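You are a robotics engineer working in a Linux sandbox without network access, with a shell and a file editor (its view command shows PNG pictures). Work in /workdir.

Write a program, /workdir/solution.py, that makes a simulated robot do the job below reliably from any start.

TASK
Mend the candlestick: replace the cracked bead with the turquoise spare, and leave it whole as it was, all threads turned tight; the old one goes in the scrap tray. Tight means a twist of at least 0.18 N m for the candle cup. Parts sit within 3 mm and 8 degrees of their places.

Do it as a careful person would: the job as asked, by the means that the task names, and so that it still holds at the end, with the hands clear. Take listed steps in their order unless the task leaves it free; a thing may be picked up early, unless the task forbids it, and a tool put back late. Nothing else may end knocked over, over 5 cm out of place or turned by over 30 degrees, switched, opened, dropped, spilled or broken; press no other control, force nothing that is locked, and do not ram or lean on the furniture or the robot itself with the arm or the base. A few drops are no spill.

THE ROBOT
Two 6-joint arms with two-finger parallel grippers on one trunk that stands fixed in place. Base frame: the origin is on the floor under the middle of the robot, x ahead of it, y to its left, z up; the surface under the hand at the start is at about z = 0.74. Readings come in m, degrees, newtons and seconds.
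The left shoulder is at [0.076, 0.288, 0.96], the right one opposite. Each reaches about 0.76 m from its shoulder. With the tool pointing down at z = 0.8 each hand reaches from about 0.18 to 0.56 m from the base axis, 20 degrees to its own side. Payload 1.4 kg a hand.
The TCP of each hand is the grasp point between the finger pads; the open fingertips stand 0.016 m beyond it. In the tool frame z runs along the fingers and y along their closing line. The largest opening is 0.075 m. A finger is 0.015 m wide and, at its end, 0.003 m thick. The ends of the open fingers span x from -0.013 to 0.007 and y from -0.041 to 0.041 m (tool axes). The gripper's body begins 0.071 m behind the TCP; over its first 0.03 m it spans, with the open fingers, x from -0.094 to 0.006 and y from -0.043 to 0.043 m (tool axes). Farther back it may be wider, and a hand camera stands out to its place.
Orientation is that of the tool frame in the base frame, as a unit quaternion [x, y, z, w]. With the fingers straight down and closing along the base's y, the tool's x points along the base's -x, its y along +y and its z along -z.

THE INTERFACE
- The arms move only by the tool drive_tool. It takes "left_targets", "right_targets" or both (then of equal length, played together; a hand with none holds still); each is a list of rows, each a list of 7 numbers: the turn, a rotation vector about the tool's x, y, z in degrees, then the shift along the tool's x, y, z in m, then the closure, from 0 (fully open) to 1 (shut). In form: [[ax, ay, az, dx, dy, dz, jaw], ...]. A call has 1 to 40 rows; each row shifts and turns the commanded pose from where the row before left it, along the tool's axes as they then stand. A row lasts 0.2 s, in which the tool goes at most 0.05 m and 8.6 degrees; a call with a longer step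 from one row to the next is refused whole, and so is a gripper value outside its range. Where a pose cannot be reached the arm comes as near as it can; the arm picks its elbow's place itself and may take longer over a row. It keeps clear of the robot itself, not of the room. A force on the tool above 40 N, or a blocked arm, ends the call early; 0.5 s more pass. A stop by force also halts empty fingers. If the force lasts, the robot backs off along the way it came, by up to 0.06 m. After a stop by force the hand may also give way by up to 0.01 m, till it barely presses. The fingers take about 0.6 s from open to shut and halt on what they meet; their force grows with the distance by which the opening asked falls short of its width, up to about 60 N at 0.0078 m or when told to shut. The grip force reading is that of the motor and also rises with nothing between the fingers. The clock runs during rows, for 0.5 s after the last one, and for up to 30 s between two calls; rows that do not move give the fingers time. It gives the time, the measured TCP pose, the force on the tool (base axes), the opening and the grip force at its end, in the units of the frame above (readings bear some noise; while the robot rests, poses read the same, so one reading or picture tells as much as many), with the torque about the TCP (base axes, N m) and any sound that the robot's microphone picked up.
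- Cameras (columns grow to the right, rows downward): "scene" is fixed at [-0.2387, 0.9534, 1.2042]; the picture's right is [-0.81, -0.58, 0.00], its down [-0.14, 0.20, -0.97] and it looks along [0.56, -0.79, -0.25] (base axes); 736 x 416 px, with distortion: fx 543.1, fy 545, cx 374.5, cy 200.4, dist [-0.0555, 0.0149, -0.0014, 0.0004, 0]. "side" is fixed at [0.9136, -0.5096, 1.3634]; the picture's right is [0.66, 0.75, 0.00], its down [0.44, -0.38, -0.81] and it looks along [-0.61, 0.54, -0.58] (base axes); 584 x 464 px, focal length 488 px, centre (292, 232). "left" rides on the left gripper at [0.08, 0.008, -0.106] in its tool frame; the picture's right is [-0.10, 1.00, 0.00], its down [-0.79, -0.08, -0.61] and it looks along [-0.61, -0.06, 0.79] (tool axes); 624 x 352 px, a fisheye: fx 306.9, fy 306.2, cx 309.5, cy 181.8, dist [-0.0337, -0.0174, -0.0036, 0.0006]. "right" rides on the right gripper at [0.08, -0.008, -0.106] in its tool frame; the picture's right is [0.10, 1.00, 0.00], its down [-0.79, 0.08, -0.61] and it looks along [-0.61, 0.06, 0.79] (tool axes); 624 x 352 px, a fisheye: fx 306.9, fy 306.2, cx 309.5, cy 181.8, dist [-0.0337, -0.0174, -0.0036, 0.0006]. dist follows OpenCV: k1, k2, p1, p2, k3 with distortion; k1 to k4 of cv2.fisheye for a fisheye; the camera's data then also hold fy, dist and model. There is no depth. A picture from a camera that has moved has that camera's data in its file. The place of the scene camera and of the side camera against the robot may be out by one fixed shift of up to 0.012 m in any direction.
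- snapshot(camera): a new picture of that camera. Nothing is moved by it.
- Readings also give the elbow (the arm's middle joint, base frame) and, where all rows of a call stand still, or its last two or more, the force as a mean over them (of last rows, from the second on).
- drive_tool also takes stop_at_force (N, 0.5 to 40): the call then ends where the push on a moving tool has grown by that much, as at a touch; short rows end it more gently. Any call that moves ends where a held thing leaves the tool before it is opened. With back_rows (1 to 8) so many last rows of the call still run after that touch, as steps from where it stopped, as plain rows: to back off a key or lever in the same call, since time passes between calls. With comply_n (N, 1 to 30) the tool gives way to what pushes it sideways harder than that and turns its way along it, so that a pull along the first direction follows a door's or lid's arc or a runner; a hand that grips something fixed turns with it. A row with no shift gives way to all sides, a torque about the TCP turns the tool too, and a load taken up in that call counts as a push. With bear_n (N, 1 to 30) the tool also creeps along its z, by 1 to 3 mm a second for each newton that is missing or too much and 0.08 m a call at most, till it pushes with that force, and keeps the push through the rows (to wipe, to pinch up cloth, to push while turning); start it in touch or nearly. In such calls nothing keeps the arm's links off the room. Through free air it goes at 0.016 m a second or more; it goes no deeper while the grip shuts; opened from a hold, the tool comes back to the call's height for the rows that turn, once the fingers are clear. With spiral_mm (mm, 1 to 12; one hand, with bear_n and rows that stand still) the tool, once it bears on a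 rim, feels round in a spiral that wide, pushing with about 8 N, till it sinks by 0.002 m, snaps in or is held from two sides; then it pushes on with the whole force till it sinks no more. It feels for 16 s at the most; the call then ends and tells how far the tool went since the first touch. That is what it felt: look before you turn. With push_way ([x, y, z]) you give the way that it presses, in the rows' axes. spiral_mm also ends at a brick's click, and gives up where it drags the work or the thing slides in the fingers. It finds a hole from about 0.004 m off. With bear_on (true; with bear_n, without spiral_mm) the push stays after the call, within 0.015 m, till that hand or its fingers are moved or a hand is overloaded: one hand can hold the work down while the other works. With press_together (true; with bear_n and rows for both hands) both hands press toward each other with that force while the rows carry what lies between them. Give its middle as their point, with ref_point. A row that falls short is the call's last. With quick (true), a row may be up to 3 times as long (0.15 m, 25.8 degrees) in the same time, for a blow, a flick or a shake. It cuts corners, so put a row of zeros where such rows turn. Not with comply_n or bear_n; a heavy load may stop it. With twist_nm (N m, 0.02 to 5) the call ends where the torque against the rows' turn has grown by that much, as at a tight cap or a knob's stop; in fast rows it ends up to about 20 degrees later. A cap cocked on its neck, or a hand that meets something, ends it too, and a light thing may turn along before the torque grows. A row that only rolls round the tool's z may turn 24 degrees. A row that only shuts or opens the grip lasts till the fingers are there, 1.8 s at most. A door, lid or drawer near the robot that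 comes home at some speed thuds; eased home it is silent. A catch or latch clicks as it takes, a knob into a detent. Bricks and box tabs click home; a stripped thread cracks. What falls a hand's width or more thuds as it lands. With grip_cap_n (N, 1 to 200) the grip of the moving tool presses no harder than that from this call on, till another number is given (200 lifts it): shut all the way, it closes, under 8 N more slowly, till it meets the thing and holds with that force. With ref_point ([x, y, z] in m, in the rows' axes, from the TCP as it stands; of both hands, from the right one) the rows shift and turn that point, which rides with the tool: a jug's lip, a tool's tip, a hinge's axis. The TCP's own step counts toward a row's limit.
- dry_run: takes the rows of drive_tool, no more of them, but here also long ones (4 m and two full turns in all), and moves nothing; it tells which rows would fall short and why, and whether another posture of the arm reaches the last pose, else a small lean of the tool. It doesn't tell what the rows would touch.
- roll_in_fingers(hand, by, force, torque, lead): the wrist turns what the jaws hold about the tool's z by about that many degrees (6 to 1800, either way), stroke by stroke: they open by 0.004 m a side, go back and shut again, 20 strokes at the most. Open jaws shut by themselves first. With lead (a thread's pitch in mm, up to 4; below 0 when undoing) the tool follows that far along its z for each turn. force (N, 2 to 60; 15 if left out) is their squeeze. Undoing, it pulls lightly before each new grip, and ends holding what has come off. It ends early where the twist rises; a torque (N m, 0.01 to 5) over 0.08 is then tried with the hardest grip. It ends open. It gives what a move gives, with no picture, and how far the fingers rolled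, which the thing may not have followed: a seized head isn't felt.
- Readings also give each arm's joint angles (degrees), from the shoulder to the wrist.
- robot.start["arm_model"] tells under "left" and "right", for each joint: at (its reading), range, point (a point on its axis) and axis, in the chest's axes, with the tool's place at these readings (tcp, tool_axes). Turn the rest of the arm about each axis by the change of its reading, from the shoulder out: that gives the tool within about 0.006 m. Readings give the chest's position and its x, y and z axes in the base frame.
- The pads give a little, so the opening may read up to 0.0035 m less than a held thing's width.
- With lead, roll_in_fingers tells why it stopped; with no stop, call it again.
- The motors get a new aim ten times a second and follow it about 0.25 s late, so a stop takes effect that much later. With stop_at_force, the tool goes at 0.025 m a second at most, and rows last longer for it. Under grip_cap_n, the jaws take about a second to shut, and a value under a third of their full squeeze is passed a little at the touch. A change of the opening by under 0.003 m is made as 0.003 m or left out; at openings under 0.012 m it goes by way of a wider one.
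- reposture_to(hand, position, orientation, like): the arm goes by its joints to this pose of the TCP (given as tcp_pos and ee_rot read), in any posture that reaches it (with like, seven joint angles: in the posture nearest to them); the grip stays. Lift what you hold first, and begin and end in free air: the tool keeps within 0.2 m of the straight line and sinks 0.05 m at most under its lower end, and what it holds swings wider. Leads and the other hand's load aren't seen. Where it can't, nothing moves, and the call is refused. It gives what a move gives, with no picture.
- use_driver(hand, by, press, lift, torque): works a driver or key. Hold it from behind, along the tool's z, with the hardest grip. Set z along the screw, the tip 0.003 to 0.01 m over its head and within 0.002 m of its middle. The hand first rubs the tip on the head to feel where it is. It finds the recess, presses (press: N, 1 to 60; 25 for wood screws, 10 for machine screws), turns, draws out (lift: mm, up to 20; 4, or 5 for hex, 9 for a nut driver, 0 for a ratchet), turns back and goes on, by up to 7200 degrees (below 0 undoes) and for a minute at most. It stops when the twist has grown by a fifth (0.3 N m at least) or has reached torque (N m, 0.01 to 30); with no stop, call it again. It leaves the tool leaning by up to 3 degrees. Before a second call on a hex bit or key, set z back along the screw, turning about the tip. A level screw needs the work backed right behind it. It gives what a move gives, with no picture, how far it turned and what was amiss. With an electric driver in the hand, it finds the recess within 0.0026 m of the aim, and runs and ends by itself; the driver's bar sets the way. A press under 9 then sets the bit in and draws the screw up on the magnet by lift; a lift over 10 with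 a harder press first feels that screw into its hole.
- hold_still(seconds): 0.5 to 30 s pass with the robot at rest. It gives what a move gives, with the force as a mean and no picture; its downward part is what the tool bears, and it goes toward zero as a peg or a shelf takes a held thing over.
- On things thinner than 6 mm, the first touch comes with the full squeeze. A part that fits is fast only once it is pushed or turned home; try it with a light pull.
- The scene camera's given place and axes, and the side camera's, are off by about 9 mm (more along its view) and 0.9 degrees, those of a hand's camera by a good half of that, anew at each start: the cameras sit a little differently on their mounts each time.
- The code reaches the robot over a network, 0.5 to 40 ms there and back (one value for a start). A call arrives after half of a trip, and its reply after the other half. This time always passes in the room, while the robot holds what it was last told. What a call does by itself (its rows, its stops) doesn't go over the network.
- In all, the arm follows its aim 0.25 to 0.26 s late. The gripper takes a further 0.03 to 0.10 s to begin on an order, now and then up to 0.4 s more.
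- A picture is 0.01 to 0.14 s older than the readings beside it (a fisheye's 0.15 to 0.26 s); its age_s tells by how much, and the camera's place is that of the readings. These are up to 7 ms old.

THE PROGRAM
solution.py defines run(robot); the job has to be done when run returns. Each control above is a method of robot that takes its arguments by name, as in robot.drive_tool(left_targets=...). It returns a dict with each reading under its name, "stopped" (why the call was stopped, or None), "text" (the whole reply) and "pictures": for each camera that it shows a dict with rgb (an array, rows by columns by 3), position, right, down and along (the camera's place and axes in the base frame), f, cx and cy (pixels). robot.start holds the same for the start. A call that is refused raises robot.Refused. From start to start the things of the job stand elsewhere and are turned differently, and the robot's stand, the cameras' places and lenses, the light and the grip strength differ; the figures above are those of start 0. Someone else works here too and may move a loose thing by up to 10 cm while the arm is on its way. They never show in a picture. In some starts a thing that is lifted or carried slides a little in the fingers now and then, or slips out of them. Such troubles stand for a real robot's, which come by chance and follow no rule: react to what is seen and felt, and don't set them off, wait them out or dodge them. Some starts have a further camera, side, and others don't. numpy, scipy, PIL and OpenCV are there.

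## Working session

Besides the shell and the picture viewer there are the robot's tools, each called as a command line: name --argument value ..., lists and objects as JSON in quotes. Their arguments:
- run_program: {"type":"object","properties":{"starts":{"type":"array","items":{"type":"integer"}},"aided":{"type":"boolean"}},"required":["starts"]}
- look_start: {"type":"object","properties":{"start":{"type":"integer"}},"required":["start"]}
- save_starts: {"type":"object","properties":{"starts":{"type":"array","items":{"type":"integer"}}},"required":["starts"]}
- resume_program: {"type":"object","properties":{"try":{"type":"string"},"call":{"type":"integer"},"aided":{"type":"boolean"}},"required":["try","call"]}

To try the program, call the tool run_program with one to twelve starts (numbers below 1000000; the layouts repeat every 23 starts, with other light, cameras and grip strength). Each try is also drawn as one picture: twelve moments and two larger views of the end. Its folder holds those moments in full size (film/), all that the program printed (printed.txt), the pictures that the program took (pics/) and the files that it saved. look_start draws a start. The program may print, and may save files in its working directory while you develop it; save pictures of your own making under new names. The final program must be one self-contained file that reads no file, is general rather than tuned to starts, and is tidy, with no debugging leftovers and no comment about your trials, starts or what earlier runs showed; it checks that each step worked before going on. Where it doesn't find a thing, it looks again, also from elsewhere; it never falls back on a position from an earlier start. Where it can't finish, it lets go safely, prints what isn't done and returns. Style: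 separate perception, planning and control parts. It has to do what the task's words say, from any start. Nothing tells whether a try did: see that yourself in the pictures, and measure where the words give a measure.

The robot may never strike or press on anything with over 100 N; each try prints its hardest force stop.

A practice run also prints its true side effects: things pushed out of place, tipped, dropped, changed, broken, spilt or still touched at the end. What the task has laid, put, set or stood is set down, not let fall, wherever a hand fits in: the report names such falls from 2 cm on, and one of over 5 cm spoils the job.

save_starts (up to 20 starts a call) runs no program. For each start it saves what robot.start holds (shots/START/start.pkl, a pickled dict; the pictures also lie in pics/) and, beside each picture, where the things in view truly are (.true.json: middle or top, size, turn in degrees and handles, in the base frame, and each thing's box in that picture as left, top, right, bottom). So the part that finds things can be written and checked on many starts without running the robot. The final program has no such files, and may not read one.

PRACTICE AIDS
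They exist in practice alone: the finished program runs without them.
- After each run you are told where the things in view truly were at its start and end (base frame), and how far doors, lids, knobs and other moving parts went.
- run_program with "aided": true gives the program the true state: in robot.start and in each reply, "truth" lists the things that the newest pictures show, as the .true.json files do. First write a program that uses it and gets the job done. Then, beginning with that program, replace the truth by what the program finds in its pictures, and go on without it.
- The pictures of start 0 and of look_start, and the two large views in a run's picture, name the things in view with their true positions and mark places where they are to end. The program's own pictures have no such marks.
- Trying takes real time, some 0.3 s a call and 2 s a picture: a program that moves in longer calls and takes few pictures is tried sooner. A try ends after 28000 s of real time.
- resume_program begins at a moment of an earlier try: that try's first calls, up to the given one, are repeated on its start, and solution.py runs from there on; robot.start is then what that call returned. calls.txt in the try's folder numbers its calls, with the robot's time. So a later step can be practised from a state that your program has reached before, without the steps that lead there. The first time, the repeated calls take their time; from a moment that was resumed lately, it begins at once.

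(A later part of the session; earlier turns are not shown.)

```bash
cd /workdir && cat src/a_base.py src/c_plan.py
```

```text
"""Mend the candlestick: swap its cracked bead for the turquoise spare.

The file has four parts: the shapes of the things, perception (contour fits in the
pictures), planning (arm model, calibration, clearance) and control (arm moves and the job).
Lengths are in metres and angles in radians unless a name or comment says otherwise.
"""
import itertools
import re
from collections import Counter, namedtuple

import cv2
import numpy as np
from scipy.spatial.transform import Rotation

MM = 1e-3
DEG = np.pi / 180
UP = np.array([0.0, 0.0, 1.0])
TABLE_Z = 0.74          # rough height of the table; calibration refines it
MAX_OPENING = 0.075


class Trouble(Exception):
    """A step could not be done."""


def rot(vector):
    return cv2.Rodrigues(np.asarray(vector, float))[0]


def rot_log(matrix):
    return Rotation.from_matrix(matrix).as_rotvec()


def frame(position, rotation=np.eye(3)):
    pose = np.eye(4)
    pose[:3, :3], pose[:3, 3] = rotation, position
    return pose


def inverse(pose):
    return frame(-pose[:3, :3].T @ pose[:3, 3], pose[:3, :3].T)


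def apply(pose, points):
    return points @ pose[:3, :3].T + pose[:3, 3]


def turn_about(point, vector):
    rotation = rot(vector)
    return frame(point - rotation @ point, rotation)


def unit(vectors):
    return vectors / (np.linalg.norm(vectors, axis=-1, keepdims=True) + 1e-12)


def ramp(value, zero, one):
    return np.clip((value - zero) / (one - zero), 0, 1)


def heading(angle):
    return np.array([np.cos(angle), np.sin(angle), 0.0])


def flat_distance(a, b):
    return np.linalg.norm((np.asarray(a) - b)[..., :2], axis=-1)


def angle_between(a, b):
    return np.arccos(np.clip(unit(a) @ unit(b), -1, 1))


def wrapped(angle):
    return (angle + np.pi) % (2 * np.pi) - np.pi


def upright(axis):
    """The least rotation that takes z to this axis."""
    return rot(unit(np.cross(UP, axis)) * angle_between(UP, axis))


# ======================================================================================
# Shapes
# ======================================================================================

RING = np.linspace(0, 2 * np.pi, 72, endpoint=False)


def rings(profile):
    """Points of the surface that a profile of (radius, height) pairs sweeps round z."""
    r, z = np.asarray(profile, float).T
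    return np.stack([np.outer(r, np.cos(RING)), np.outer(r, np.sin(RING)),
                     np.outer(z, np.ones_like(RING))], -1).reshape(-1, 3)


def barrel(widest, ends, height):
    """The profile of a bead with these diameters at its middle and at its flat ends."""
    s = np.sin(np.linspace(-1, 1, 13)) / np.sin(1)
    return np.c_[np.sqrt(widest ** 2 - (widest ** 2 - ends ** 2) * s ** 2), (s + 1) * height] / 2


class Part:
    """A convex turned part. Its frame lies in the middle of its underside; sizes come in mm."""

    def __init__(self, name, profile, colour, seat, hole=None, waist=None):
        profile = np.array(profile, float) * MM
        self.name, self.colour = name, colour
        self.seat = seat * MM                       # height of its underside in the candlestick
        self.radius, self.height = profile.max(0)
        self.waist = self.height / 2 if waist is None else waist * MM   # where the fingers take it
        self.surface = rings(profile)
        self.hole = None if hole is None else rings([np.array(hole) * MM])
        self.tumbles = self.height > self.radius    # whether it can come to rest other than flat

    def posed(self, middle, axis):
        return frame(middle, upright(axis)) @ frame(-UP * self.height / 2)

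    def footing(self, pose):
        """The point of the floor under its middle when it rests in this pose."""
        return np.r_[apply(pose, UP * self.height / 2)[:2], apply(pose, self.surface)[:, 2].min()]


FOOT = Part("foot", [(49, 0), (50, 1), (50, 20), (48, 22)], "dark", 0)
COLLAR = Part("collar", [(22, 0), (20, 5), (12, 12)], "brass", 22)
SPACER = Part("brass spacer", barrel(28, 25.3, 12), "brass", 34)
GLOBE = Part("lapis globe", barrel(44, 23.8, 37), "blue", 46)
CRACKED = Part("cracked bead", barrel(36.4, 19, 30.2), "teal", 83, (4.7, 30.2))
SPARE = Part("turquoise spare", barrel(36.4, 19, 30.2), "teal", 83, (4.7, 30.2))
RONDELLE = Part("rondelle", barrel(29.4, 24.2, 14.3), "pale", 113, (4.3, 14))
PAN = Part("drip pan", [(12, 0), (27.4, 2.5), (28.6, 12.4)], "brass", 127, (4.6, 12.1), 7.5)
CUP = Part("candle cup", [(11.6, 0), (14.2, 2.9), (14.8, 17), (14.8, 30), (14, 33.8)], "brass", 139, (11.5, 33.4), 20)
STEM = [FOOT, COLLAR, SPACER, GLOBE]
BROKEN = STEM + [CRACKED, RONDELLE, PAN, CUP]
MENDED = STEM + [SPARE, RONDELLE, PAN, CUP]
ROD_TOP = 148 * MM
TRAY_SIZE = np.array([0.12, 0.10, 0.03])
TRAY_FLOOR = 4 * MM     # height of the floors of the tray and of the spares dish


def with_rod(stack):
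    """The stacked parts and the piece of the rod that stands out of them."""
    top = stack[-1].seat + stack[-1].height
    if top > ROD_TOP:
        return stack
    length = (ROD_TOP - top) / MM
    return stack + [Part("rod", [(3, 0), (3, length - 1), (2, length)], "brass", top / MM)]


# Outline of one finger as its camera sees it, from the outer heel over the tip to the inner
# heel (tool axes; y counts from the pad).
FINGER = MM * np.array([[7.7, 22.7, -50.6], [7.5, 7.5, -13.6], [7.4, 2.7, 14.1], [6.7, 0, 14.0],
                        [-3.8, 0, 13.9], [-16.5, 0, 0.6], [-38.5, 0, -33.2]])
FINGER_HEEL = MM * np.array([[8, 27, -57], [8, 29, -68], [8, -1, -68], [-60, -1, -68]])
FINGER_REACH = 16 * MM


# ======================================================================================
# Planning
# ======================================================================================

JOINTS = [0, 1, 3, 4, 5, 6]     # the entries of a joint reading that really move
POINTING_DOWN = np.diag([-1.0, 1.0, -1.0])


def attitude(yaw, tilt):
    """Tool axes with the fingers closing level, pointing down and by tilt toward the heading yaw."""
    return rot(UP * yaw) @ rot([0, -tilt, 0]) @ POINTING_DOWN


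def tool_heading(pose):
    return np.arctan2(-pose[0, 1], pose[1, 1])


class Chain:
    """An arm's kinematics, with the errors by which the real tool differs from the readings."""

    # Spread of: joint zeros, skew of each axis, sag per N m of load, and play of each joint.
    SPREAD = np.r_[[3 * DEG] * 6, [1 * DEG] * 3, [0.35 * DEG] * 15,
                   [0.15 * DEG] * 3, [1.5 * DEG] * 3, [0.04 * DEG] * 6]
    USUAL = np.r_[np.zeros(30), DEG * np.array([0.11, 0.02, 0.02, 0.04, 0.08, 0.04])]

    def __init__(self, model, chest, errors=None):
        self.model, self.chest = model, chest
        self.axes = unit(np.array(model["axis"], float)[JOINTS]) @ chest[:3, :3].T
        self.points = apply(chest, np.array(model["point"])[JOINTS])
        self.zero = np.radians(model["at"])[JOINTS]
        self.limits = np.radians(model["range"])[JOINTS].T
        self.home = chest @ frame(model["tcp"], Rotation.from_matrix(np.array(model["tool_axes"]).T).as_matrix())
        self.errors = np.zeros(len(self.SPREAD)) if errors is None else errors
        self.skews = [turn_about(p, v) for p, v in zip(self.points, self.errors[6:24].reshape(6, 3))]
        self.base = self.points[0]

    def with_errors(self, errors):
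        return Chain(self.model, self.chest, errors)

    def shifted(self, shift):
        return Chain(self.model, frame(shift) @ self.chest, self.errors)

    def links(self, q):
        """The tool's pose, and each joint's axis and place."""
        pose, axes, points = np.eye(4), [], []
        for angle, skew, axis, point in zip(q - self.zero, self.skews, self.axes, self.points):
            pose = pose @ skew
            axes.append(pose[:3, :3] @ axis)
            points.append(apply(pose, point))
            pose = pose @ turn_about(point, axis * angle)
        return pose @ self.home, np.array(axes), np.array(points)

    def forward(self, q, slack=0.0):
        """The tool's pose and Jacobian; slack (-1 to 1) is the side to which each joint last pushed."""
        q = q + self.errors[:6] - self.errors[30:] * slack
        pose, axes, points = self.links(q)
        if self.errors[24:30].any():
            middles = np.vstack([(points[1:4] + points[2:5]) / 2, points[5], apply(pose, np.array([-0.04, 0, -0.09]))])
            weights = 9.81 * np.array([1.4, 1.0, 0.45, 0.4, 0.6]) * (np.arange(5) >= np.arange(6)[:, None] - 1)
            levers = weights @ middles - weights.sum(1)[:, None] * points
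            pose, axes, points = self.links(q + self.errors[24:30] * np.sum(axes * np.cross(UP, levers), 1))
        return pose, np.vstack([np.cross(axes, pose[:3, 3] - points).T, axes.T])

    def solve(self, goal, seed, slack=0.0, margin=0.0):
        """Joint angles near the seed that put the tool at the goal, or None."""
        q = seed
        for _ in range(25):
            pose, jacobian = self.forward(q, slack)
            error = np.r_[goal[:3, 3] - pose[:3, 3], rot_log(goal[:3, :3] @ pose[:3, :3].T)]
            if np.abs(error).max() < 2e-6:
                return q if self.room(q) >= margin else None
            step = np.linalg.solve(jacobian.T @ jacobian + 1e-6 * np.eye(6), jacobian.T @ error)
            q = q + step * min(1.0, 0.5 / np.abs(step).max())
            q[2] = max(q[2], 16 * DEG)
        return None

    def room(self, q):
        """The angle left to the nearest joint limit, or to a nearly straight elbow."""
        return min(np.min(q - self.limits[0]), np.min(self.limits[1] - q), q[2] - 26 * DEG)

    def bearing(self, place):
        return np.arctan2(place[1] - self.base[1], place[0] - self.base[0])

    def posture(self, goal, margin=3 * DEG):
        """Joint angles for a tool pose, in the arm's usual posture, or None."""
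        bearing = self.bearing(goal[:3, 3])
        side = rot(-UP * bearing) @ goal[:3, 1]
        seed = np.radians([0, 20, 95, 50, 90, 0])
        seed[0] = bearing * np.sign(self.axes[0, 2])
        seed[5] = np.arctan2(side[0], side[1]) * np.sign(self.axes[0, 2])
        return self.solve(goal, seed, margin=margin)


def calibrate(chain, mount, sightings, foot):
    """The arm's errors and the candlestick's place from (q, slack, fit in camera axes); and each misfit."""
    spread = np.r_[Chain.SPREAD, 0.05, 0.05, 0.015]
    usual = np.r_[Chain.USUAL, foot[:2], TABLE_Z]
    floor = np.diag(np.array([0.5 * MM] * 3 + [0.15 * DEG] * 2) ** 2)
    whiteners = [np.linalg.cholesky(np.linalg.inv(np.linalg.inv(fit.information + np.eye(5)) + floor)).T
                 for _, _, fit in sightings]

    def residuals(x):
        trial = chain.with_errors(x[:-3])
        return np.concatenate([w @ pose_offset(trial.forward(q, slack)[0] @ mount @ fit.pose, frame(x[-3:]), fit.pivot)
                               for w, (q, slack, fit) in zip(whiteners, sightings)])

    x = np.r_[chain.errors, foot]
    for round_ in range(4):
        r = residuals(x)
        if round_ < 2:
            jacobian = np.stack([residuals(x + d) - r for d in np.diag(spread) * 1e-3], 1) / 1e-3
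        weights = np.repeat(1 / (1 + (round_ > 0) * np.mean(r.reshape(-1, 5) ** 2, axis=1) / 4), 5)
        x = x - spread * np.linalg.solve(jacobian.T @ (jacobian * weights[:, None]) + np.eye(len(x)),
                                         jacobian.T @ (weights * r) + (x - usual) / spread)
    return chain.with_errors(x[:-3]), x[-3:], np.sqrt(np.mean(residuals(x).reshape(-1, 5) ** 2, axis=1))
```

```bash
cd /workdir && cat src/c_plan2.py
```

```text
HOVER = {"table": 0.05, "tray": 0.06, "rod": 0.022}     # how high parts are carried over table, tray and rod's tip
NEAR_MISS = 0.011       # the least distance of the hand from other things where it takes or leaves a part
SWINGS = np.radians([0, 15, -15, 30, -30, 45, -45, 60, -60, 80, -80, 100, -100])    # of the hand off the arm's line
TILT_RANGE = np.radians([-34, 42])      # of the hand when it is down at the table

# Balls (x, y, z, radius; tool axes) that cover one finger, and the rest of the hand with its camera.
FINGER_BALLS = MM * np.array([[1, 2, 11, 5], [-4, 4, -3, 10], [-10, 8, -22, 16], [-28, 10, -45, 18], [-4, 13, -52, 16]])
BODY_BALLS = MM * np.array([[x, y, -92, 24] for x in (-76, -44, -12) for y in (-32, 0, 32)]
                           + [[-44, 0, z, 48] for z in (-125, -165, -205)] + [[80, 0, -110, 28], [40, 0, -120, 28]])
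ROBOT = [[-9.845, 0, 0.885, 10.0], [0.06, 0.3, 1.2, 0.06], [0.06, -0.3, 1.2, 0.06]]     # its stand and columns, as obstacles


class Scene:
    """What is known of the things on the table, in the calibrated frame."""

    def __init__(self):
        self.foot = None                    # middle of the candlestick's underside
        self.stack = list(BROKEN)
        self.loose = {}                     # part -> place of its underside
        self.axes = {}                      # part -> its axis, for loose parts that have been examined
        self.tray = None                    # pose of the tray's underside
        self.bare = np.zeros(CELLS.shape[:2])

    @property
    def table_z(self):
        return TABLE_Z if self.foot is None else self.foot[2]

    def in_tray(self, place):
        return self.tray is not None and all(np.abs(apply(inverse(self.tray), place)[:2]) < TRAY_SIZE[:2] / 2 - 0.01)

    def note_bare(self, picture):
        known = (self.bare > 0.03) | (flat_distance(CELLS, self.foot) < FOOT.radius + 0.03)
        self.bare = np.maximum(self.bare, bare_radius(picture, self.table_z, known))

    def is_bare(self, point):
        return self.bare.flat[np.argmin(flat_distance(CELLS, point))] > 0.01

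    def obstacles(self, stick=True, without=None):
        """Upright cylinders (x, y, top, radius): the robot itself, the things and the tray's rim."""
        rows = list(ROBOT)
        if stick and self.foot is not None:     # it tips easily, so it counts as larger than it is
            rows += [[*(self.foot + UP * (part.seat + part.height + 8 * MM)), part.radius + 12 * MM * (part is not FOOT)]
                     for part in with_rod(self.stack)]
        if self.tray is not None:
            rim = [[x, y, 1.5] for x in np.linspace(-1, 1, 7) for y in np.linspace(-1, 1, 7) if max(abs(x), abs(y)) == 1]
            rows += [[*post, 0.0] for post in apply(self.tray, rim * TRAY_SIZE / 2)]
        rows += [[*(place + UP * part.height), part.radius] for part, place in self.loose.items() if part is not without]
        return np.array(rows)


def hand_balls(opening, part=None, held=None):
    finger = FINGER_BALLS + [0, opening / 2, 0, 0]
    load = [] if part is None else [[*apply(held, UP * part.height / 2), np.hypot(part.radius, part.height / 4)]]
    return np.vstack([finger, finger * [1, -1, 1, 1], BODY_BALLS, *load])


def clearance(pose, balls, obstacles):
    """The distance from the balls, carried at this tool pose, to each obstacle."""
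    centres = apply(pose, balls[:, :3])[:, None]
    aside = flat_distance(centres, obstacles[:, :3]) - obstacles[:, 3]
    above = centres[..., 2] - obstacles[:, 2]
    distance = np.hypot(np.maximum(aside, 0), np.maximum(above, 0)) + np.minimum(np.maximum(aside, above), 0)
    return np.min(distance - balls[:, 3:], axis=0)


def raised(pose, height):
    return frame(UP * height) @ pose


def cramped(arm, pose):
    """Whether the wrist would come too close to the arm's own base."""
    return flat_distance(apply(pose, -0.2 * UP), arm.chain.base) < 0.17


def plan_route(arm, scene, goal, balls):
    """Joint angles along the lowest way from the arm's pose to the goal that gives all things a wide berth."""
    base = arm.chain.base * [1, 1, 0]
    obstacles = np.vstack([scene.obstacles(), [0, 0, scene.table_z + 0.02, 10.0]])
    start = arm.pose
    at_start, at_goal = (clearance(end, balls, obstacles) - 2 * MM for end in (start, goal))
    least = np.minimum(arm.margin, np.minimum(at_start, at_goal))

    def clear(pose, berth):
        """Near its ends the way may be as close to a thing as these are."""
        gone, to_go = (np.linalg.norm(pose[:3, 3] - end[:3, 3]) for end in (start, goal))
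        wide = np.minimum(berth, np.minimum(at_start + 0.2 * gone, at_goal + 0.2 * to_go))
        distances = clearance(pose, balls, obstacles)
        return (distances >= least).all() and (berth == 0 or (distances >= wide)[len(ROBOT):-1].all())

    def polar(pose):
        bearing = arm.chain.bearing(pose[:3, 3])
        axes = rot(-UP * bearing) @ pose[:3, :3]
        swing = tool_heading(axes)
        lean = rot_log(rot(-UP * swing) @ axes @ POINTING_DOWN)
        return np.r_[bearing, flat_distance(pose[:3, 3], base), pose[2, 3], swing, lean]

    def poses(corners):
        for a, b in zip(corners, corners[1:]):
            count = int(np.ceil(np.max(np.abs(b - a) / [3 * DEG, 0.02, 0.02, *[6 * DEG] * 4])))
            for bearing, radius, z, swing, *lean in np.linspace(a, b, count + 1)[1:]:
                yield frame(base + heading(bearing) * radius + UP * z,
                            rot(UP * (bearing + swing)) @ rot(lean) @ POINTING_DOWN)

    first, last = polar(start), polar(goal)
    ways = [[first, last]]
    for eased, z in itertools.product((False, True), np.arange(max(first[2], last[2]), 1.06, 0.02)):
        for radii in ((0, 1), (0, 0.48), (0, 0.44), (0, 0.38), (0, 0.3), (0.28, 0.44), (0.33, 0.44), (0.24, 0.24)):
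            over = [np.r_[end[0], np.clip(end[1], *radii), z, end[3], [0, -10 * DEG, 0] if eased else end[4:]]
                    for end in (first, last)]
            ways.append([first, *over, last])
    for berth, way in itertools.product((0.04, 0.025, 0), ways):
        if all(clear(pose, berth) for pose in poses(way)):
            try:
                return arm.trace(list(poses(way)) or [goal])
            except Trouble:
                continue
    raise Trouble(f"there is no clear way for the {arm.side} arm")


def plan_view(arm, scene, target, swing, tilt, back, height):
    """A tool pose from which the camera sees the target, as near as may be to the wished one.

    The wish: the hand swung round the target, tilted, that far back from it and that high over the table.
    """
    bearing = arm.chain.bearing(target)
    stage = target - heading(bearing) * max(0.0, flat_distance(target, arm.chain.base) - 0.47)
    points = target + 0.015 * np.vstack([np.eye(3), -np.eye(3)])
    obstacles, balls = scene.obstacles(), hand_balls(MAX_OPENING)
    changes = itertools.product(range(-3, 4), range(-3, 4), range(-4, 7), range(-2, 5))
    for a, b, c, d in sorted(changes, key=lambda change: np.dot(change, change)):
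        yaw, z = bearing + swing + a * 15 * DEG, height + d * 0.025
        pose = frame([*(stage - heading(yaw) * (back + c * 0.02))[:2], scene.table_z + z],
                     attitude(yaw, tilt + b * 6 * DEG))
        if (z > 0.08 + arm.margin and not cramped(arm, pose)
                and clearance(pose, balls, obstacles).min() > arm.margin + 0.01
                and arm.lens.shows(arm.lens.project(points, pose @ arm.mount)).all()
                and arm.chain.posture(pose) is not None):
            return pose
    return None


# Where a part is taken or left: on the "rod", the "table" or in the "tray"; the point of the floor under it;
# the hand's heading; and how far part and hand lean back there, away from that heading.
Spot = namedtuple("Spot", "site place yaw lean")
Transfer = namedtuple("Transfer", "arm held taking leaving")    # held: the part's pose in the tool frame


def stance(part, spot):
    """The pose in which the part rests at the spot."""
    pose = turn_about(UP * part.height / 2, np.cross(heading(spot.yaw), UP) * spot.lean)
    return frame(spot.place - part.footing(pose)) @ pose


def grasp(part, tilt, lean=0.0):
    """The part's pose in the tool frame when it leans back this far and is taken with this tilt of the hand."""
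    pose = stance(part, Spot("table", np.zeros(3), 0.0, lean))
    waist = apply(pose, UP * part.waist)
    tip_room = 5 * MM if part.height > 0.02 else 1.2 * MM
    depth = FINGER_REACH - (waist[2] - tip_room - 7 * MM * abs(np.sin(tilt))) / np.cos(tilt)
    axes = attitude(0.0, tilt)
    return inverse(frame(waist - axes[:, 2] * max(depth, 3 * MM), axes)) @ pose


def grip_tilt(held):
    """The tilt of the hand at which the held part is upright."""
    return np.arctan2(-held[0, 2], -held[2, 2])


def tool_pose(held, place, yaw):
    """The tool pose with this heading that has the held part upright at the place."""
    axes = attitude(yaw, grip_tilt(held))
    axes = upright(axes @ held[:3, 2]).T @ axes
    return frame(place - axes @ held[:3, 3], axes)


def spot_pose(part, held, spot):
    """The tool pose that has the held part resting at the spot."""
    return stance(part, spot) @ tool_pose(held, np.zeros(3), spot.yaw)


def approach(arm, scene, part, held, place, site, lean=0.0, swings=SWINGS):
    """The spot with the first of these swings from which the arm can take or set the part at the place; or None."""
    distance = flat_distance(place, arm.chain.base)
    if distance > 0.66:
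        return None
    rise = HOVER[site] + 0.012 + (ROD_TOP - part.seat if site == "rod" else 0)
    obstacles = scene.obstacles(stick=site != "rod", without=part)
    balls = hand_balls(2 * part.radius + 0.012)
    for swing in swings:
        spot = Spot(site, place, arm.chain.bearing(place) + swing, lean)
        pose = spot_pose(part, held, spot)
        ends = [pose, raised(pose, rise)]
        low_corners = [point for point in apply(pose, BODY_BALLS[:3, :3]) if point[2] < scene.table_z + 0.08]
        if (min(clearance(end, balls, obstacles).min() for end in ends) > NEAR_MISS and not cramped(arm, pose)
                and (site != "table" or all(map(scene.is_bare, low_corners)))
                and all(arm.chain.posture(end, 4 * DEG) is not None for end in ends)):
            return spot
        if swing == 0 and distance > 0.4 and arm.chain.posture(pose, 0.0) is None:
            return None
    return None


def parking_places(scene, part, arms):
    """Bare places on the table, the handiest for these arms first."""
    places = CELLS[::4, ::4].reshape(-1, 3) + UP * scene.table_z
    things = scene.obstacles(without=part)
    room = np.min(flat_distance(places[:, None], things[:, :3]) - things[:, 3], axis=1)
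    room = np.minimum(room, scene.bare[::4, ::4].ravel())
    cost = np.abs(flat_distance(places, scene.foot) - 0.18) + 3 * np.maximum(0.32 - places[:, 0], 0)
    cost -= 2 * np.minimum(room, 0.07) + 30 * np.minimum(room, 0.05)
    usable = room > part.radius + 0.018
    for arm in arms:
        radius = flat_distance(places, arm.chain.base)
        cost += 2 * np.maximum(radius - 0.38, 0) + 2 * np.maximum(0.28 - radius, 0)
        usable &= (radius > 0.22) & (radius < 0.58)
    return list(places[usable][np.argsort(cost[usable])[:80]])


def destinations(arm, scene, part, site):
    """The places at which this arm might leave the part."""
    if site == "rod":
        return [scene.foot + UP * part.seat]
    if site == "tray":
        offsets = itertools.product((0, 0.024, -0.024), (0, 0.015, -0.015), [TRAY_FLOOR])
        return apply(scene.tray, np.array(sorted(offsets, key=np.linalg.norm)))
    return parking_places(scene, part, [arm])


def leans(held, site):
    """The leans with which the held part may be left at the site, the best first."""
    tilt = grip_tilt(held)
    if site == "rod":
        return [0.0] if -6 * DEG < tilt < 29 * DEG else []
    if site == "tray":      # scrap needn't stand upright
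        return np.radians([14, 2, 26, -10, 36, -20, -30]) - tilt
    return sorted({np.clip(tilt, *(share * TILT_RANGE)) - tilt for share in (1, 0.85, 0.7)}, key=abs)


def plan_leaving(arm, scene, part, held, site, places=None):
    """The best spot at the site at which this arm can leave the part, or None."""
    places = destinations(arm, scene, part, site) if places is None else places
    for lean, swings, place in itertools.product(leans(held, site), (SWINGS[:3], SWINGS[3:]), places):
        spot = approach(arm, scene, part, held, place, site, lean, swings)
        if spot is not None:
            return spot
    return None


def grips(arms, scene, part, place, site):
    """The ways (arm, part's pose in the tool frame, spot) to take an upright part at a place, the best first."""
    for tilt in (14, 18, 10, 22, 5, 26) + (() if site == "rod" else (0, 30, 34, -8, -16, -24, -32)):
        for arm in arms[:1] if site == "rod" else arms:
            held = grasp(part, tilt * DEG)
            spot = approach(arm, scene, part, held, place, site)
            if spot is not None:
                yield arm, held, spot


def righting_grips(arms, scene, part):
    """The ways to take a tipped part; first those after which the hand can tilt it upright, or most nearly so."""
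    place, axis = scene.loose[part], scene.axes[part]
    ways = []
    for top, side in itertools.product([axis] if part is CUP else [axis, -axis], (1, -1)):
        lean, yaw = side * angle_between(top, UP), np.arctan2(-side * top[1], -side * top[0])
        for tilt in np.linspace(*TILT_RANGE, 12):
            leaving = np.clip(tilt - lean, *TILT_RANGE)
            ways.append((4 * abs(tilt - lean - leaving) + np.hypot(tilt - 8 * DEG, leaving - 8 * DEG), tilt, lean, yaw))
    for (_, tilt, lean, yaw), arm in itertools.product(sorted(ways), arms):
        askew = np.radians([0, 8, -8, 16, -16]) / max(abs(np.sin(lean)), 0.2)
        held = grasp(part, tilt, lean)
        spot = approach(arm, scene, part, held, place, "table", lean, wrapped(yaw + askew - arm.chain.bearing(place)))
        if spot is not None:
            yield arm, held, spot


def plan_transfer(arms, scene, part, site, failures=0):
    """The next move of a part toward the site: straight there, or else to a stop on the table.

    The first of the arms is the one that works on the candlestick. After failures, other grips come first.
    """
    if part in scene.stack:
        takes = list(grips(arms, scene, part, scene.foot + UP * part.seat, "rod"))
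    elif angle_between(scene.axes.get(part, UP), UP) < 18 * DEG:
        takes = list(grips(arms, scene, part, scene.loose[part], "table"))
    else:
        takes = list(itertools.islice(righting_grips(arms, scene, part), 6))
        site = site if site == "tray" else "table"
    if not takes:
        raise Trouble(f"no arm can take the {part.name}")
    takes = takes[max(failures - 1, 0):] + takes[:max(failures - 1, 0)]
    for arm, held, taking in takes[:2] if site == "tray" else takes:
        leaving = plan_leaving(arm, scene, part, held, site) if site != "rod" or arm is arms[0] else None
        if leaving is not None:
            return Transfer(arm, held, taking, leaving)

    if site == "rod":
        onward_arms = arms[:1]
    else:
        onward_arms = [arm for arm in arms if site == "tray" and plan_leaving(arm, scene, part, takes[0][1], site)]
    for onward, (arm, held, taking) in itertools.product(onward_arms, takes[:4]):
        stops = [place for place in parking_places(scene, part, [arm, onward])[:40]
                 if any(approach(onward, scene, part, grasp(part, tilt * DEG), place, "table") for tilt in (14, 22))]
        leaving = plan_leaving(arm, scene, part, held, "table", stops)
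        if leaving is not None:
            return Transfer(arm, held, taking, leaving)
    raise Trouble(f"the {part.name} can't be brought to the {site}")


def stroke_ends(arm, scene, held, place):
    """The widest pair of headings between which the hand can swing round the cup."""
    bearing = arm.chain.bearing(place)
    obstacles, balls = scene.obstacles(stick=False), hand_balls(0.045)
    ends = []
    for sign in (-1, 1):
        swing = 0.0
        while swing < 74 * DEG:
            pose = tool_pose(held, place, bearing + sign * (swing + 5 * DEG))
            if (clearance(pose, balls, obstacles).min() < arm.margin
                    or arm.chain.posture(raised(pose, 0.012), 5 * DEG) is None):
                break
            swing += 5 * DEG
        ends.append(bearing + sign * swing)
    if ends[1] - ends[0] < 30 * DEG:
        raise Trouble("the hand has no room to turn the cup")
    return ends
```

```bash
cd /workdir && cat src/d_arm.py dev/hook.py
```

```text
# ======================================================================================
# Control: one arm
# ======================================================================================

class Stopped(Trouble):
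    """The robot ended a move early."""


class Arm:
    """Moves one arm in calibrated coordinates and makes up for the friction in its joints."""

    STIFFNESS = np.array([80.0, 80, 80, 10, 10, 10])    # of the joints, in N m per radian

    def __init__(self, robot, side):
        self.robot, self.side = robot, side
        chest = frame(np.round(robot.start["chest position"], 3), np.array(robot.start["chest axes"]).T)
        self.nominal = Chain(robot.start["arm_model"][side], chest)
        self.chain = self.nominal.with_errors(Chain.USUAL)
        self.calibrated = False
        self.jaw = 0.0
        self.slack = np.zeros(6)
        self.band = DEG * np.array([0.27, 0.9, 0.55, 0.42, 0.38, 0.37])    # how far a joint trails its command
        self.sag = DEG * np.array([0, 0.18, 0.15, 0, 0, 0])                 # the middle of that dead band
        self.read(robot.start)
        self.command = self.q
        self.aim = None                     # the robot's commanded pose, where it is known
        self.lens = Picture(robot.start["pictures"][side])
        self.set_mount(inverse(self.nominal.forward(self.q)[0]) @ self.lens.pose)

    def set_mount(self, mount):
        """Take this as the camera's pose in the tool frame."""
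        self.mount = mount
        hide_hand(self.lens, mount, MAX_OPENING)

    @property
    def margin(self):
        """The distance that the hand keeps from things."""
        return 0.018 if self.calibrated else 0.045

    def read(self, reply):
        value = lambda name: reply[f"{self.side}_{name}"]
        pose = frame(value("tcp_pos"), Rotation.from_quat(value("ee_rot")).as_matrix())
        coarse = np.radians(value("joint angles"))[JOINTS]
        model, jacobian = self.nominal.forward(coarse)
        weights = 1 / np.array([0.1 * MM] * 3 + [0.05 * DEG] * 3)
        error = weights * np.r_[pose[:3, 3] - model[:3, 3], rot_log(pose[:3, :3] @ model[:3, :3].T)]
        jacobian = jacobian * weights[:, None]
        self.q = coarse + np.linalg.solve(jacobian.T @ jacobian + np.eye(6) / (0.04 * DEG) ** 2, jacobian.T @ error)
        self.opening, self.squeeze = value("grip_width"), value("gripper_force")
        self.force, self.torque = np.array(value("contact_force")), np.array(value("wrist_torque"))

    @property
    def pose(self):
        return self.chain.forward(self.q, self.slack)[0]

    @property
    def position(self):
        return self.pose[:3, 3]

    def synchronise(self):
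        """Set the robot's commanded pose to where the arm stands; tells whether the robot did so."""
        self.command = np.clip(self.q - self.sag, self.nominal.limits[0] + DEG, self.nominal.limits[1] - DEG)
        self.aim = pose = self.nominal.forward(self.command)[0]
        like = np.zeros(7)
        like[JOINTS] = np.degrees(self.command)
        try:
            self.read(self.robot.reposture_to(hand=self.side, position=pose[:3, 3].tolist(), like=like.tolist(),
                                              orientation=Rotation.from_matrix(pose[:3, :3]).as_quat().tolist()))
        except self.robot.Refused:
            return False
        return True

    def send(self, commands, **options):
        """Play commanded joint angles, one set a row; None stands for holding the present command."""
        in_step = self.aim is not None or self.synchronise()
        commands = [self.command if q is None else q for q in commands]
        commands = np.clip(commands, self.nominal.limits[0] + 0.3 * DEG, self.nominal.limits[1] - 0.3 * DEG)
        rows = []
        for q in commands:
            pose = self.nominal.forward(q)[0]
            while True:
                step = inverse(self.aim) @ pose
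                turn, shift = rot_log(step[:3, :3]) / DEG, step[:3, 3]
                pieces = int(max(np.linalg.norm(turn) / 8.4, np.linalg.norm(shift) / 0.048)) + 1
                turn, shift = np.round(turn / pieces, 2), np.round(shift / pieces, 4)   # as the robot rounds
                rows.append([*turn, *shift, self.jaw])
                self.aim = self.aim @ frame(shift, rot(turn * DEG))
                if pieces == 1:
                    break
        self.command = commands[-1]
        for first in range(0, len(rows), 40):
            reply = self.robot.drive_tool(**{f"{self.side}_targets": np.array(rows[first:first + 40]).tolist()}, **options)
            self.read(reply)
            if reply["stopped"] or "out of reach" in reply["text"]:
                self.aim = None
                raise Stopped(reply["stopped"] or "a pose is out of reach")
        if not in_step:
            self.aim = None

    def pushing(self, q, push):
        """The command at which the joints, held at q, push the tool down with this force."""
        return q - self.sag - push * self.nominal.forward(q)[1][2] / self.STIFFNESS

    def follow(self, path, learn=True):
        """Run through joint angles, leading each joint by its dead band in the way it moves."""
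        path = np.array(path)
        start = self.q
        steps = np.diff(np.vstack([start, path]), axis=0)
        lead = np.zeros_like(path)
        for k, step in enumerate(steps):
            lead[k] = np.clip((lead[k - 1] if k else 0) + step / (0.1 * DEG), -1, 1)
        commands = list(path + lead * self.band - self.sag)
        commands += [commands[-1]] * 2 + [path[-1] + 0.3 * lead[-1] * self.band - self.sag]
        self.send(commands)
        for step in list(steps[:-1]) + [steps[-1] + self.q - path[-1]]:
            self.slack = np.clip(self.slack + step / Chain.USUAL[30:], -1, 1)
        if learn:
            miss = np.clip(self.q - path[-1], -0.5 * DEG, 0.5 * DEG) * (np.abs(path[-1] - start) > 0.3 * DEG)
            self.sag = self.sag + 0.2 * miss
            self.band = np.clip(self.band - 0.2 * miss * lead[-1], 0.1 * DEG, 1.6 * DEG)

    def line(self, goal, stride=0.025, swing=6 * DEG):
        """Joint angles along the straight way from the present pose to the goal."""
        start = self.pose
        shift, turn = goal[:3, 3] - start[:3, 3], rot_log(goal[:3, :3] @ start[:3, :3].T)
        count = int(max(np.linalg.norm(shift) / stride, np.linalg.norm(turn) / swing)) + 1
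        return self.trace([frame(start[:3, 3] + s * shift, rot(s * turn) @ start[:3, :3])
                           for s in np.arange(1, count + 1) / count])

    def trace(self, poses):
        path, q, slack = [], self.q, self.slack
        for pose in poses:
            reached = self.chain.solve(pose, q, slack)
            if reached is None:
                raise Trouble(f"the {self.side} arm can't reach {np.round(pose[:3, 3], 3)}")
            slack = np.clip(slack + (reached - q) / Chain.USUAL[30:], -1, 1)
            q = reached
            path.append(q)
        return path

    def move(self, goal, stride=0.025, learn=True):
        self.follow(self.line(goal, stride), learn)

    def swing(self, point, angle, rise=0.0):
        """Turn the hand about the upright line through the point."""
        start, count = self.pose, int(abs(angle) / (7 * DEG)) + 1
        self.follow(self.trace([raised(turn_about(point, UP * angle * s) @ start, rise * s)
                                for s in np.arange(1, count + 1) / count]), learn=False)

    def nudge(self, shift):
        """Shift the tool sideways by a hair with the wrist alone, whose joints stick least."""
        q = self.q.copy()
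        q[3:5] += np.linalg.solve(self.chain.forward(self.q, self.slack)[1][:2, 3:5], shift[:2])
        self.follow([q], learn=False)

    def shoulder_way(self):
        """How far the tool goes sideways and up, for each metre up, when the shoulder alone moves it."""
        way = self.chain.forward(self.q, self.slack)[1][:3, 1]
        return way / way[2]

    def sink(self, depth):
        """Lower the tool with the shoulder alone: that keeps it on a known arc."""
        turn = np.eye(6)[1] * -depth / self.chain.forward(self.q, self.slack)[1][2, 1]
        count = int(abs(depth) / (2 * MM)) + 1
        self.follow(self.q + np.outer(np.arange(1, count + 1) / count, turn), learn=False)

    def bring_to(self, height):
        """Bring the tool to a height close by with the shoulder, asking for more as long as that sticks."""
        way, extra = np.sign(height - self.position[2]), 0.0
        for _ in range(3):
            if way * (height - self.position[2]) > 1 * MM:
                self.sink(self.position[2] - height - extra)
                extra += height - self.position[2]

    def rise(self, height, stride=0.012):
        """Raise the tool straight up or, at the end of the arm's reach, with the shoulder alone."""
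        try:
            path = self.line(raised(self.pose, height), stride)
        except Trouble:
            return self.sink(-height)
        self.follow(path, learn=False)

    def settle(self, goal, sideways=0.8 * MM, upward=1.3 * MM, tries=6):
        """Creep up to the goal."""
        for _ in range(tries):
            error = goal[:3, 3] - self.position
            lean = np.linalg.norm(rot_log(goal[:3, :3] @ self.pose[:3, :3].T))
            if np.linalg.norm(error) > 4 * MM or lean > 1.5 * DEG:
                self.move(goal, 0.012)
            elif abs(error[2]) > upward:
                self.sink(-error[2])
            elif np.linalg.norm(error[:2]) > sideways:
                self.nudge(error)
            else:
                return

    def stay(self, rows, **options):
        self.send([None] * rows, **options)

    def relax(self):
        """Stop pushing."""
        self.send([self.q - self.sag] * 2)

    def set_opening(self, opening):
        self.jaw = 1 - min(opening, MAX_OPENING) / MAX_OPENING
        self.stay(3)

    def grip(self, force):
        self.jaw = 1.0
        self.stay(4, grip_cap_n=force)

    def snapshot(self):
        """A picture from this hand's camera, placed by the calibrated model."""
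        picture = Picture(self.robot.snapshot(camera=self.side)["pictures"][self.side])
        picture.pose = self.pose @ self.mount
        hide_hand(picture, self.mount, self.opening)
        return picture


# ---------------- dev only ----------------
import pickle, time, traceback, functools
np.set_printoptions(precision=1, suppress=True, linewidth=200)
RESUME = None
TR = []; LOG = []; N = [0]; TAG = []; NOTES = []
def note(*a):
    NOTES.append(f"[{N[0]}] " + "  " * len(TAG) + " ".join(str(x) for x in a))
class Proxy:
    def __init__(s, r): s.r = r; s.start = r.start; s.Refused = r.Refused
    def __getattr__(s, n):
        f = getattr(s.r, n)
        def g(*a, **k):
            N[0] += 1
            o = f(*a, **k)
            if o.get('stopped') or 'out of reach' in o['text']: note('!!', o.get('stopped'), o['text'][:400].replace('\n', ' / '))
            for kk in o:
                if 'sound' in kk and o[kk]: note('SOUND', kk, o[kk])
            if 'sound' in o['text'].lower() or 'heard' in o['text'].lower(): note('TEXT', [l for l in o['text'].split('\n') if 'sound' in l.lower() or 'heard' in l.lower()])
            if o.get('truth'):
                s.truth = o['truth']
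                if TAG and TAG[-1] in ('force_down', 'unscrew') and n == 'drive_tool':
                    T = {t['name']: t for t in o['truth']}; sd = JOB[0].arm.side
                    g = lambda k: [v for kk, v in T.get(k, {}).items() if kk == 'yaw']
                    TR.append((N[0], TAG[-1], g('candle cup'), g('candlestick foot'), o[sd + '_wrist_torque'], o[sd + '_contact_force'], o[sd + '_grip_width'], o[sd + '_joint angles'][-1])); s.ex = o['truth']
            return o
        return g
def wrap(cls, name, show=None, ret=None):
    f = getattr(cls, name) if cls else globals()[name]
    @functools.wraps(f)
    def g(*a, **k):
        if show: note(name, show(*a, **k))
        TAG.append(name)
        try: r = f(*a, **k)
        except Exception as e:
            TAG.pop(); note(name, 'RAISED', type(e).__name__, e) if not getattr(e, 'told', 0) else 0; e.told = 1; raise
        TAG.pop()
        if ret: note(name, '->', ret(r, *a, **k))
        return r
    setattr(cls, name, g) if cls else globals().__setitem__(name, g)
mm = lambda v: np.round(np.asarray(v) * 1e3, 1)
_snap = Arm.snapshot
def snap(s):
    p = _snap(s)
    LOG.append(dict(n=N[0], side=s.side, tag='/'.join(TAG[-3:]), pose=p.pose, tool=s.pose, mount=s.mount, opening=s.opening, q=s.q, slack=s.slack, foot=JOB[0].scene.foot, part=getattr(JOB[0].part, 'name', None), held=JOB[0].held, stack=[x.name for x in JOB[0].scene.stack]))
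    return p
Arm.snapshot = snap
PARTS = {p.name: p for p in STEM + [CRACKED, SPARE, RONDELLE, PAN, CUP]}
class Pk(pickle.Pickler):
    def persistent_id(s, o):
        if isinstance(o, Part): return o.name
        if isinstance(o, Proxy): return 'robot'
def dump(job, name):
    def d(o):
        if isinstance(o, (Job, Arm, Scene, Chain, Picture)):
            return ('obj', type(o).__name__, {k: d(v) for k, v in o.__dict__.items() if k not in ('robot', 'survey', 'failures', 'arm', 'colours', 'linear', 'maps')})
        if isinstance(o, Part): return ('part', o.name)
        if isinstance(o, list): return [d(x) for x in o]
        if isinstance(o, dict): return ('dict', [(d(k), d(v)) for k, v in o.items()])
        return o
    pickle.dump((d(job), job.arms.index(job.arm), N[0]), open(name, 'wb'))
def undump(robot, name):
    def u(o):
        if isinstance(o, list): return [u(x) for x in o]
        if isinstance(o, tuple) and o[0] == 'part': return PARTS[o[1]]
        if isinstance(o, tuple) and o[0] == 'dict': return {u(k): u(v) for k, v in o[1]}
        if isinstance(o, tuple) and o[0] == 'obj':
            x = object.__new__(globals()[o[1]]); x.__dict__.update({k: u(v) for k, v in o[2].items()})
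            if o[1] in ('Job', 'Arm'): x.robot = robot
            return x
        return o
    j, k, N[0] = pickle.load(open(name, 'rb')); j = u(j); j.scene.__dict__.setdefault('axes', {}); j.failures = Counter(); j.arm = j.arms[k]; return j
def stepper(name):
    f = getattr(Job, name)
    def g(s, *a):
        if not TAG: dump(s, f'ck{N[0]}.pkl')
        note('=====', name, *[getattr(x, 'name', x) for x in a], 'cpu', round(time.process_time()))
        TAG.append(name)
        try: return f(s, *a)
        finally: TAG.pop()
    setattr(Job, name, g)
for n in ('transfer', 'tighten', 'recover'): stepper(n)
JOB = [None]
wrap(None, 'fit_mount', ret=lambda r, *a: (round(r[1], 2), mm(r[0][:3, 3] - a[1][:3, 3])))
wrap(None, 'calibrate', ret=lambda r, *a: (mm(r[1]), round(a[2][-1][2].score, 2), r[2]))
wrap(None, 'plan_transfer', ret=lambda r, *a: (r.arm.side, 'tilt', round(grip_tilt(r.held) / DEG), 'yaw', round(r.taking.yaw / DEG), 'leans', round(r.taking.lean / DEG), round(r.leaving.lean / DEG), r.leaving.site, mm(r.leaving.place)))
wrap(None, 'stroke_ends', ret=lambda r, a, s, h, p: (np.array(r) - a.chain.bearing(p)) / DEG)
wrap(Job, 'calibrate_arm', lambda s: s.arm.side, lambda r, s: np.degrees(s.arm.chain.errors[:9]))
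wrap(Job, 'map_table', ret=lambda r, s: ('tray', s.scene.tray is not None and mm(s.scene.tray[:3, 3]), {p.name: mm(v) for p, v in s.scene.loose.items()}))
wrap(Job, 'search', lambda s, p, n: p.name, lambda r, s, p, n: mm(s.scene.loose[p]))
for n in ('search_tray', 'search_candlestick', 'take_off', 'pick_up', 'unscrew', 'start_thread', 'put_on', 'inspect', 'give_up'): wrap(Job, n, lambda *a: '')
wrap(Arm, 'bring_to', lambda s, h: mm(h - s.position[2]), lambda r, s, h: (mm(h - s.position[2]), mm(s.position), s.force))
wrap(Job, 'set_down', lambda s, t: (mm(t.place), round((t.yaw - s.arm.chain.bearing(t.place)) / DEG), round(t.lean / DEG), t.site), lambda r, s, t: [mm(v - t.place) for v in s.scene.loose.values()][-1])
wrap(Job, 'examine', lambda s, p, w: mm(w), lambda r, s, p, w: r and (mm(s.scene.loose[p]), np.round(s.scene.axes[p] * 100)))
wrap(Job, 'take', ret=lambda r, s, p, pose, tool: (mm(s.arm.opening), mm(s.arm.position - tool[:3, 3])))
wrap(Job, 'let_go', lambda s: (mm((s.arm.pose @ s.held)[:3, 3] - s.scene.foot), s.arm.force) if s.part else '')
wrap(Job, 'miss', ret=lambda r, s, g: (mm(r), mm(s.held[:3, 3]), np.degrees((s.arm.pose @ s.held)[:2, 2])))
wrap(Job, 'see_gap', ret=lambda r, s, *a: (mm(r), mm(s.scene.foot[:2])))
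def _fd(r, s, span, press, g):
    k = getattr(g, 'k', 0); g.k = len(g.readings)
    return (r, press, 'fric', round(np.median(g.readings[:25]), 3), 'peak', round(g.peak, 3), ' '.join(f'{x*100:.0f}' for x in g.readings[k:]))
wrap(Job, 'force_down', ret=_fd)
wrap(Job, 'thread', ret=lambda r, *a: r)
wrap(None, 'fit_held', ret=lambda r, p, part, g, t: (round(r.score, 2), mm(t[:3, :3].T @ (apply(r.pose, r.pivot) - apply(g, r.pivot))), round(angle_between(r.pose[:3, 2], g[:3, 2]) / DEG)))
for n in ('see_held', 'see_candlestick', 'view', 'line_up', 'measure_mount', 'travel'): wrap(Job, n)
MISCHIEF = []
ENROUTE = []
_travel = Job.travel
def travel(s, goal):
    key = s.part and (s.part.name.split()[-1], s.scrapped)
    if key in ENROUTE:
        ENROUTE.remove(key)
        rng = np.random.default_rng(int(abs(s.scene.foot[1]) * 1e7) + N[0])
        path = plan_route(s.arm, s.scene, goal, hand_balls(s.arm.opening, s.part, s.held))
        s.arm.follow(path[:rng.integers(len(path)) + 1]); note('MISCHIEF', key, mm((s.arm.pose @ s.held)[:3, 3] - s.scene.foot))
        s.arm.set_opening(0.07); s.arm.grip(45)
        raise Stopped('test drop of ' + key[0])
    if key in MISCHIEF:
        MISCHIEF.remove(key)
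        rng = np.random.default_rng(int(abs(s.scene.foot[1]) * 1e7) + N[0]); places = parking_places(s.scene, s.part, [s.arm])[:40]
        for _ in range(300):
            lean = rng.choice([-1, 1]) * rng.uniform(25, 60) * DEG * s.part.tumbles
            spot = approach(s.arm, s.scene, s.part, s.held, places[rng.integers(len(places))], 'table', lean, [rng.uniform(-80, 80) * DEG])
            if spot and -38 * DEG < grip_tilt(s.held) + lean < 45 * DEG and s.scene.bare.flat[np.argmin(flat_distance(CELLS, spot.place))] > 0.055: break
        h = rng.uniform(0.04, 0.07); note('MISCHIEF', key, mm(spot.place), round(spot.lean / DEG), mm(h))
        _travel(s, raised(spot_pose(s.part, s.held, spot), h)); s.arm.set_opening(0.07); s.arm.grip(45)
        raise Stopped('test drop of ' + key[0])
    return _travel(s, goal)
Job.travel = travel
def run(robot):
    robot = Proxy(robot)
    if RESUME:
        job = undump(robot, RESUME); job.survey = lambda: None; job.tight = False
    else: job = Job(robot)
    JOB[0] = job
    try:
        job.mend(); print('DONE')
    except (Trouble, robot.Refused) as t:
        print('NOT FINISHED', t); note(traceback.format_exc()[-1500:])
        try: job.give_up()
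        except Exception: note(traceback.format_exc()[-1500:])
    except Exception:
        print(traceback.format_exc()[-700:]); note(traceback.format_exc())
    if TR: open('tr.txt', 'w').write('\n'.join(map(str, TR)) + '\n' + str(robot.ex))
    print('calls', N[0], 'pics', len(LOG), 'cpu', round(time.process_time()))
    open('notes.txt', 'w').write('\n'.join(NOTES).replace('array', '').replace('np.float64', '') + '\n'); pickle.dump(LOG, open('log.pkl', 'wb'))
```

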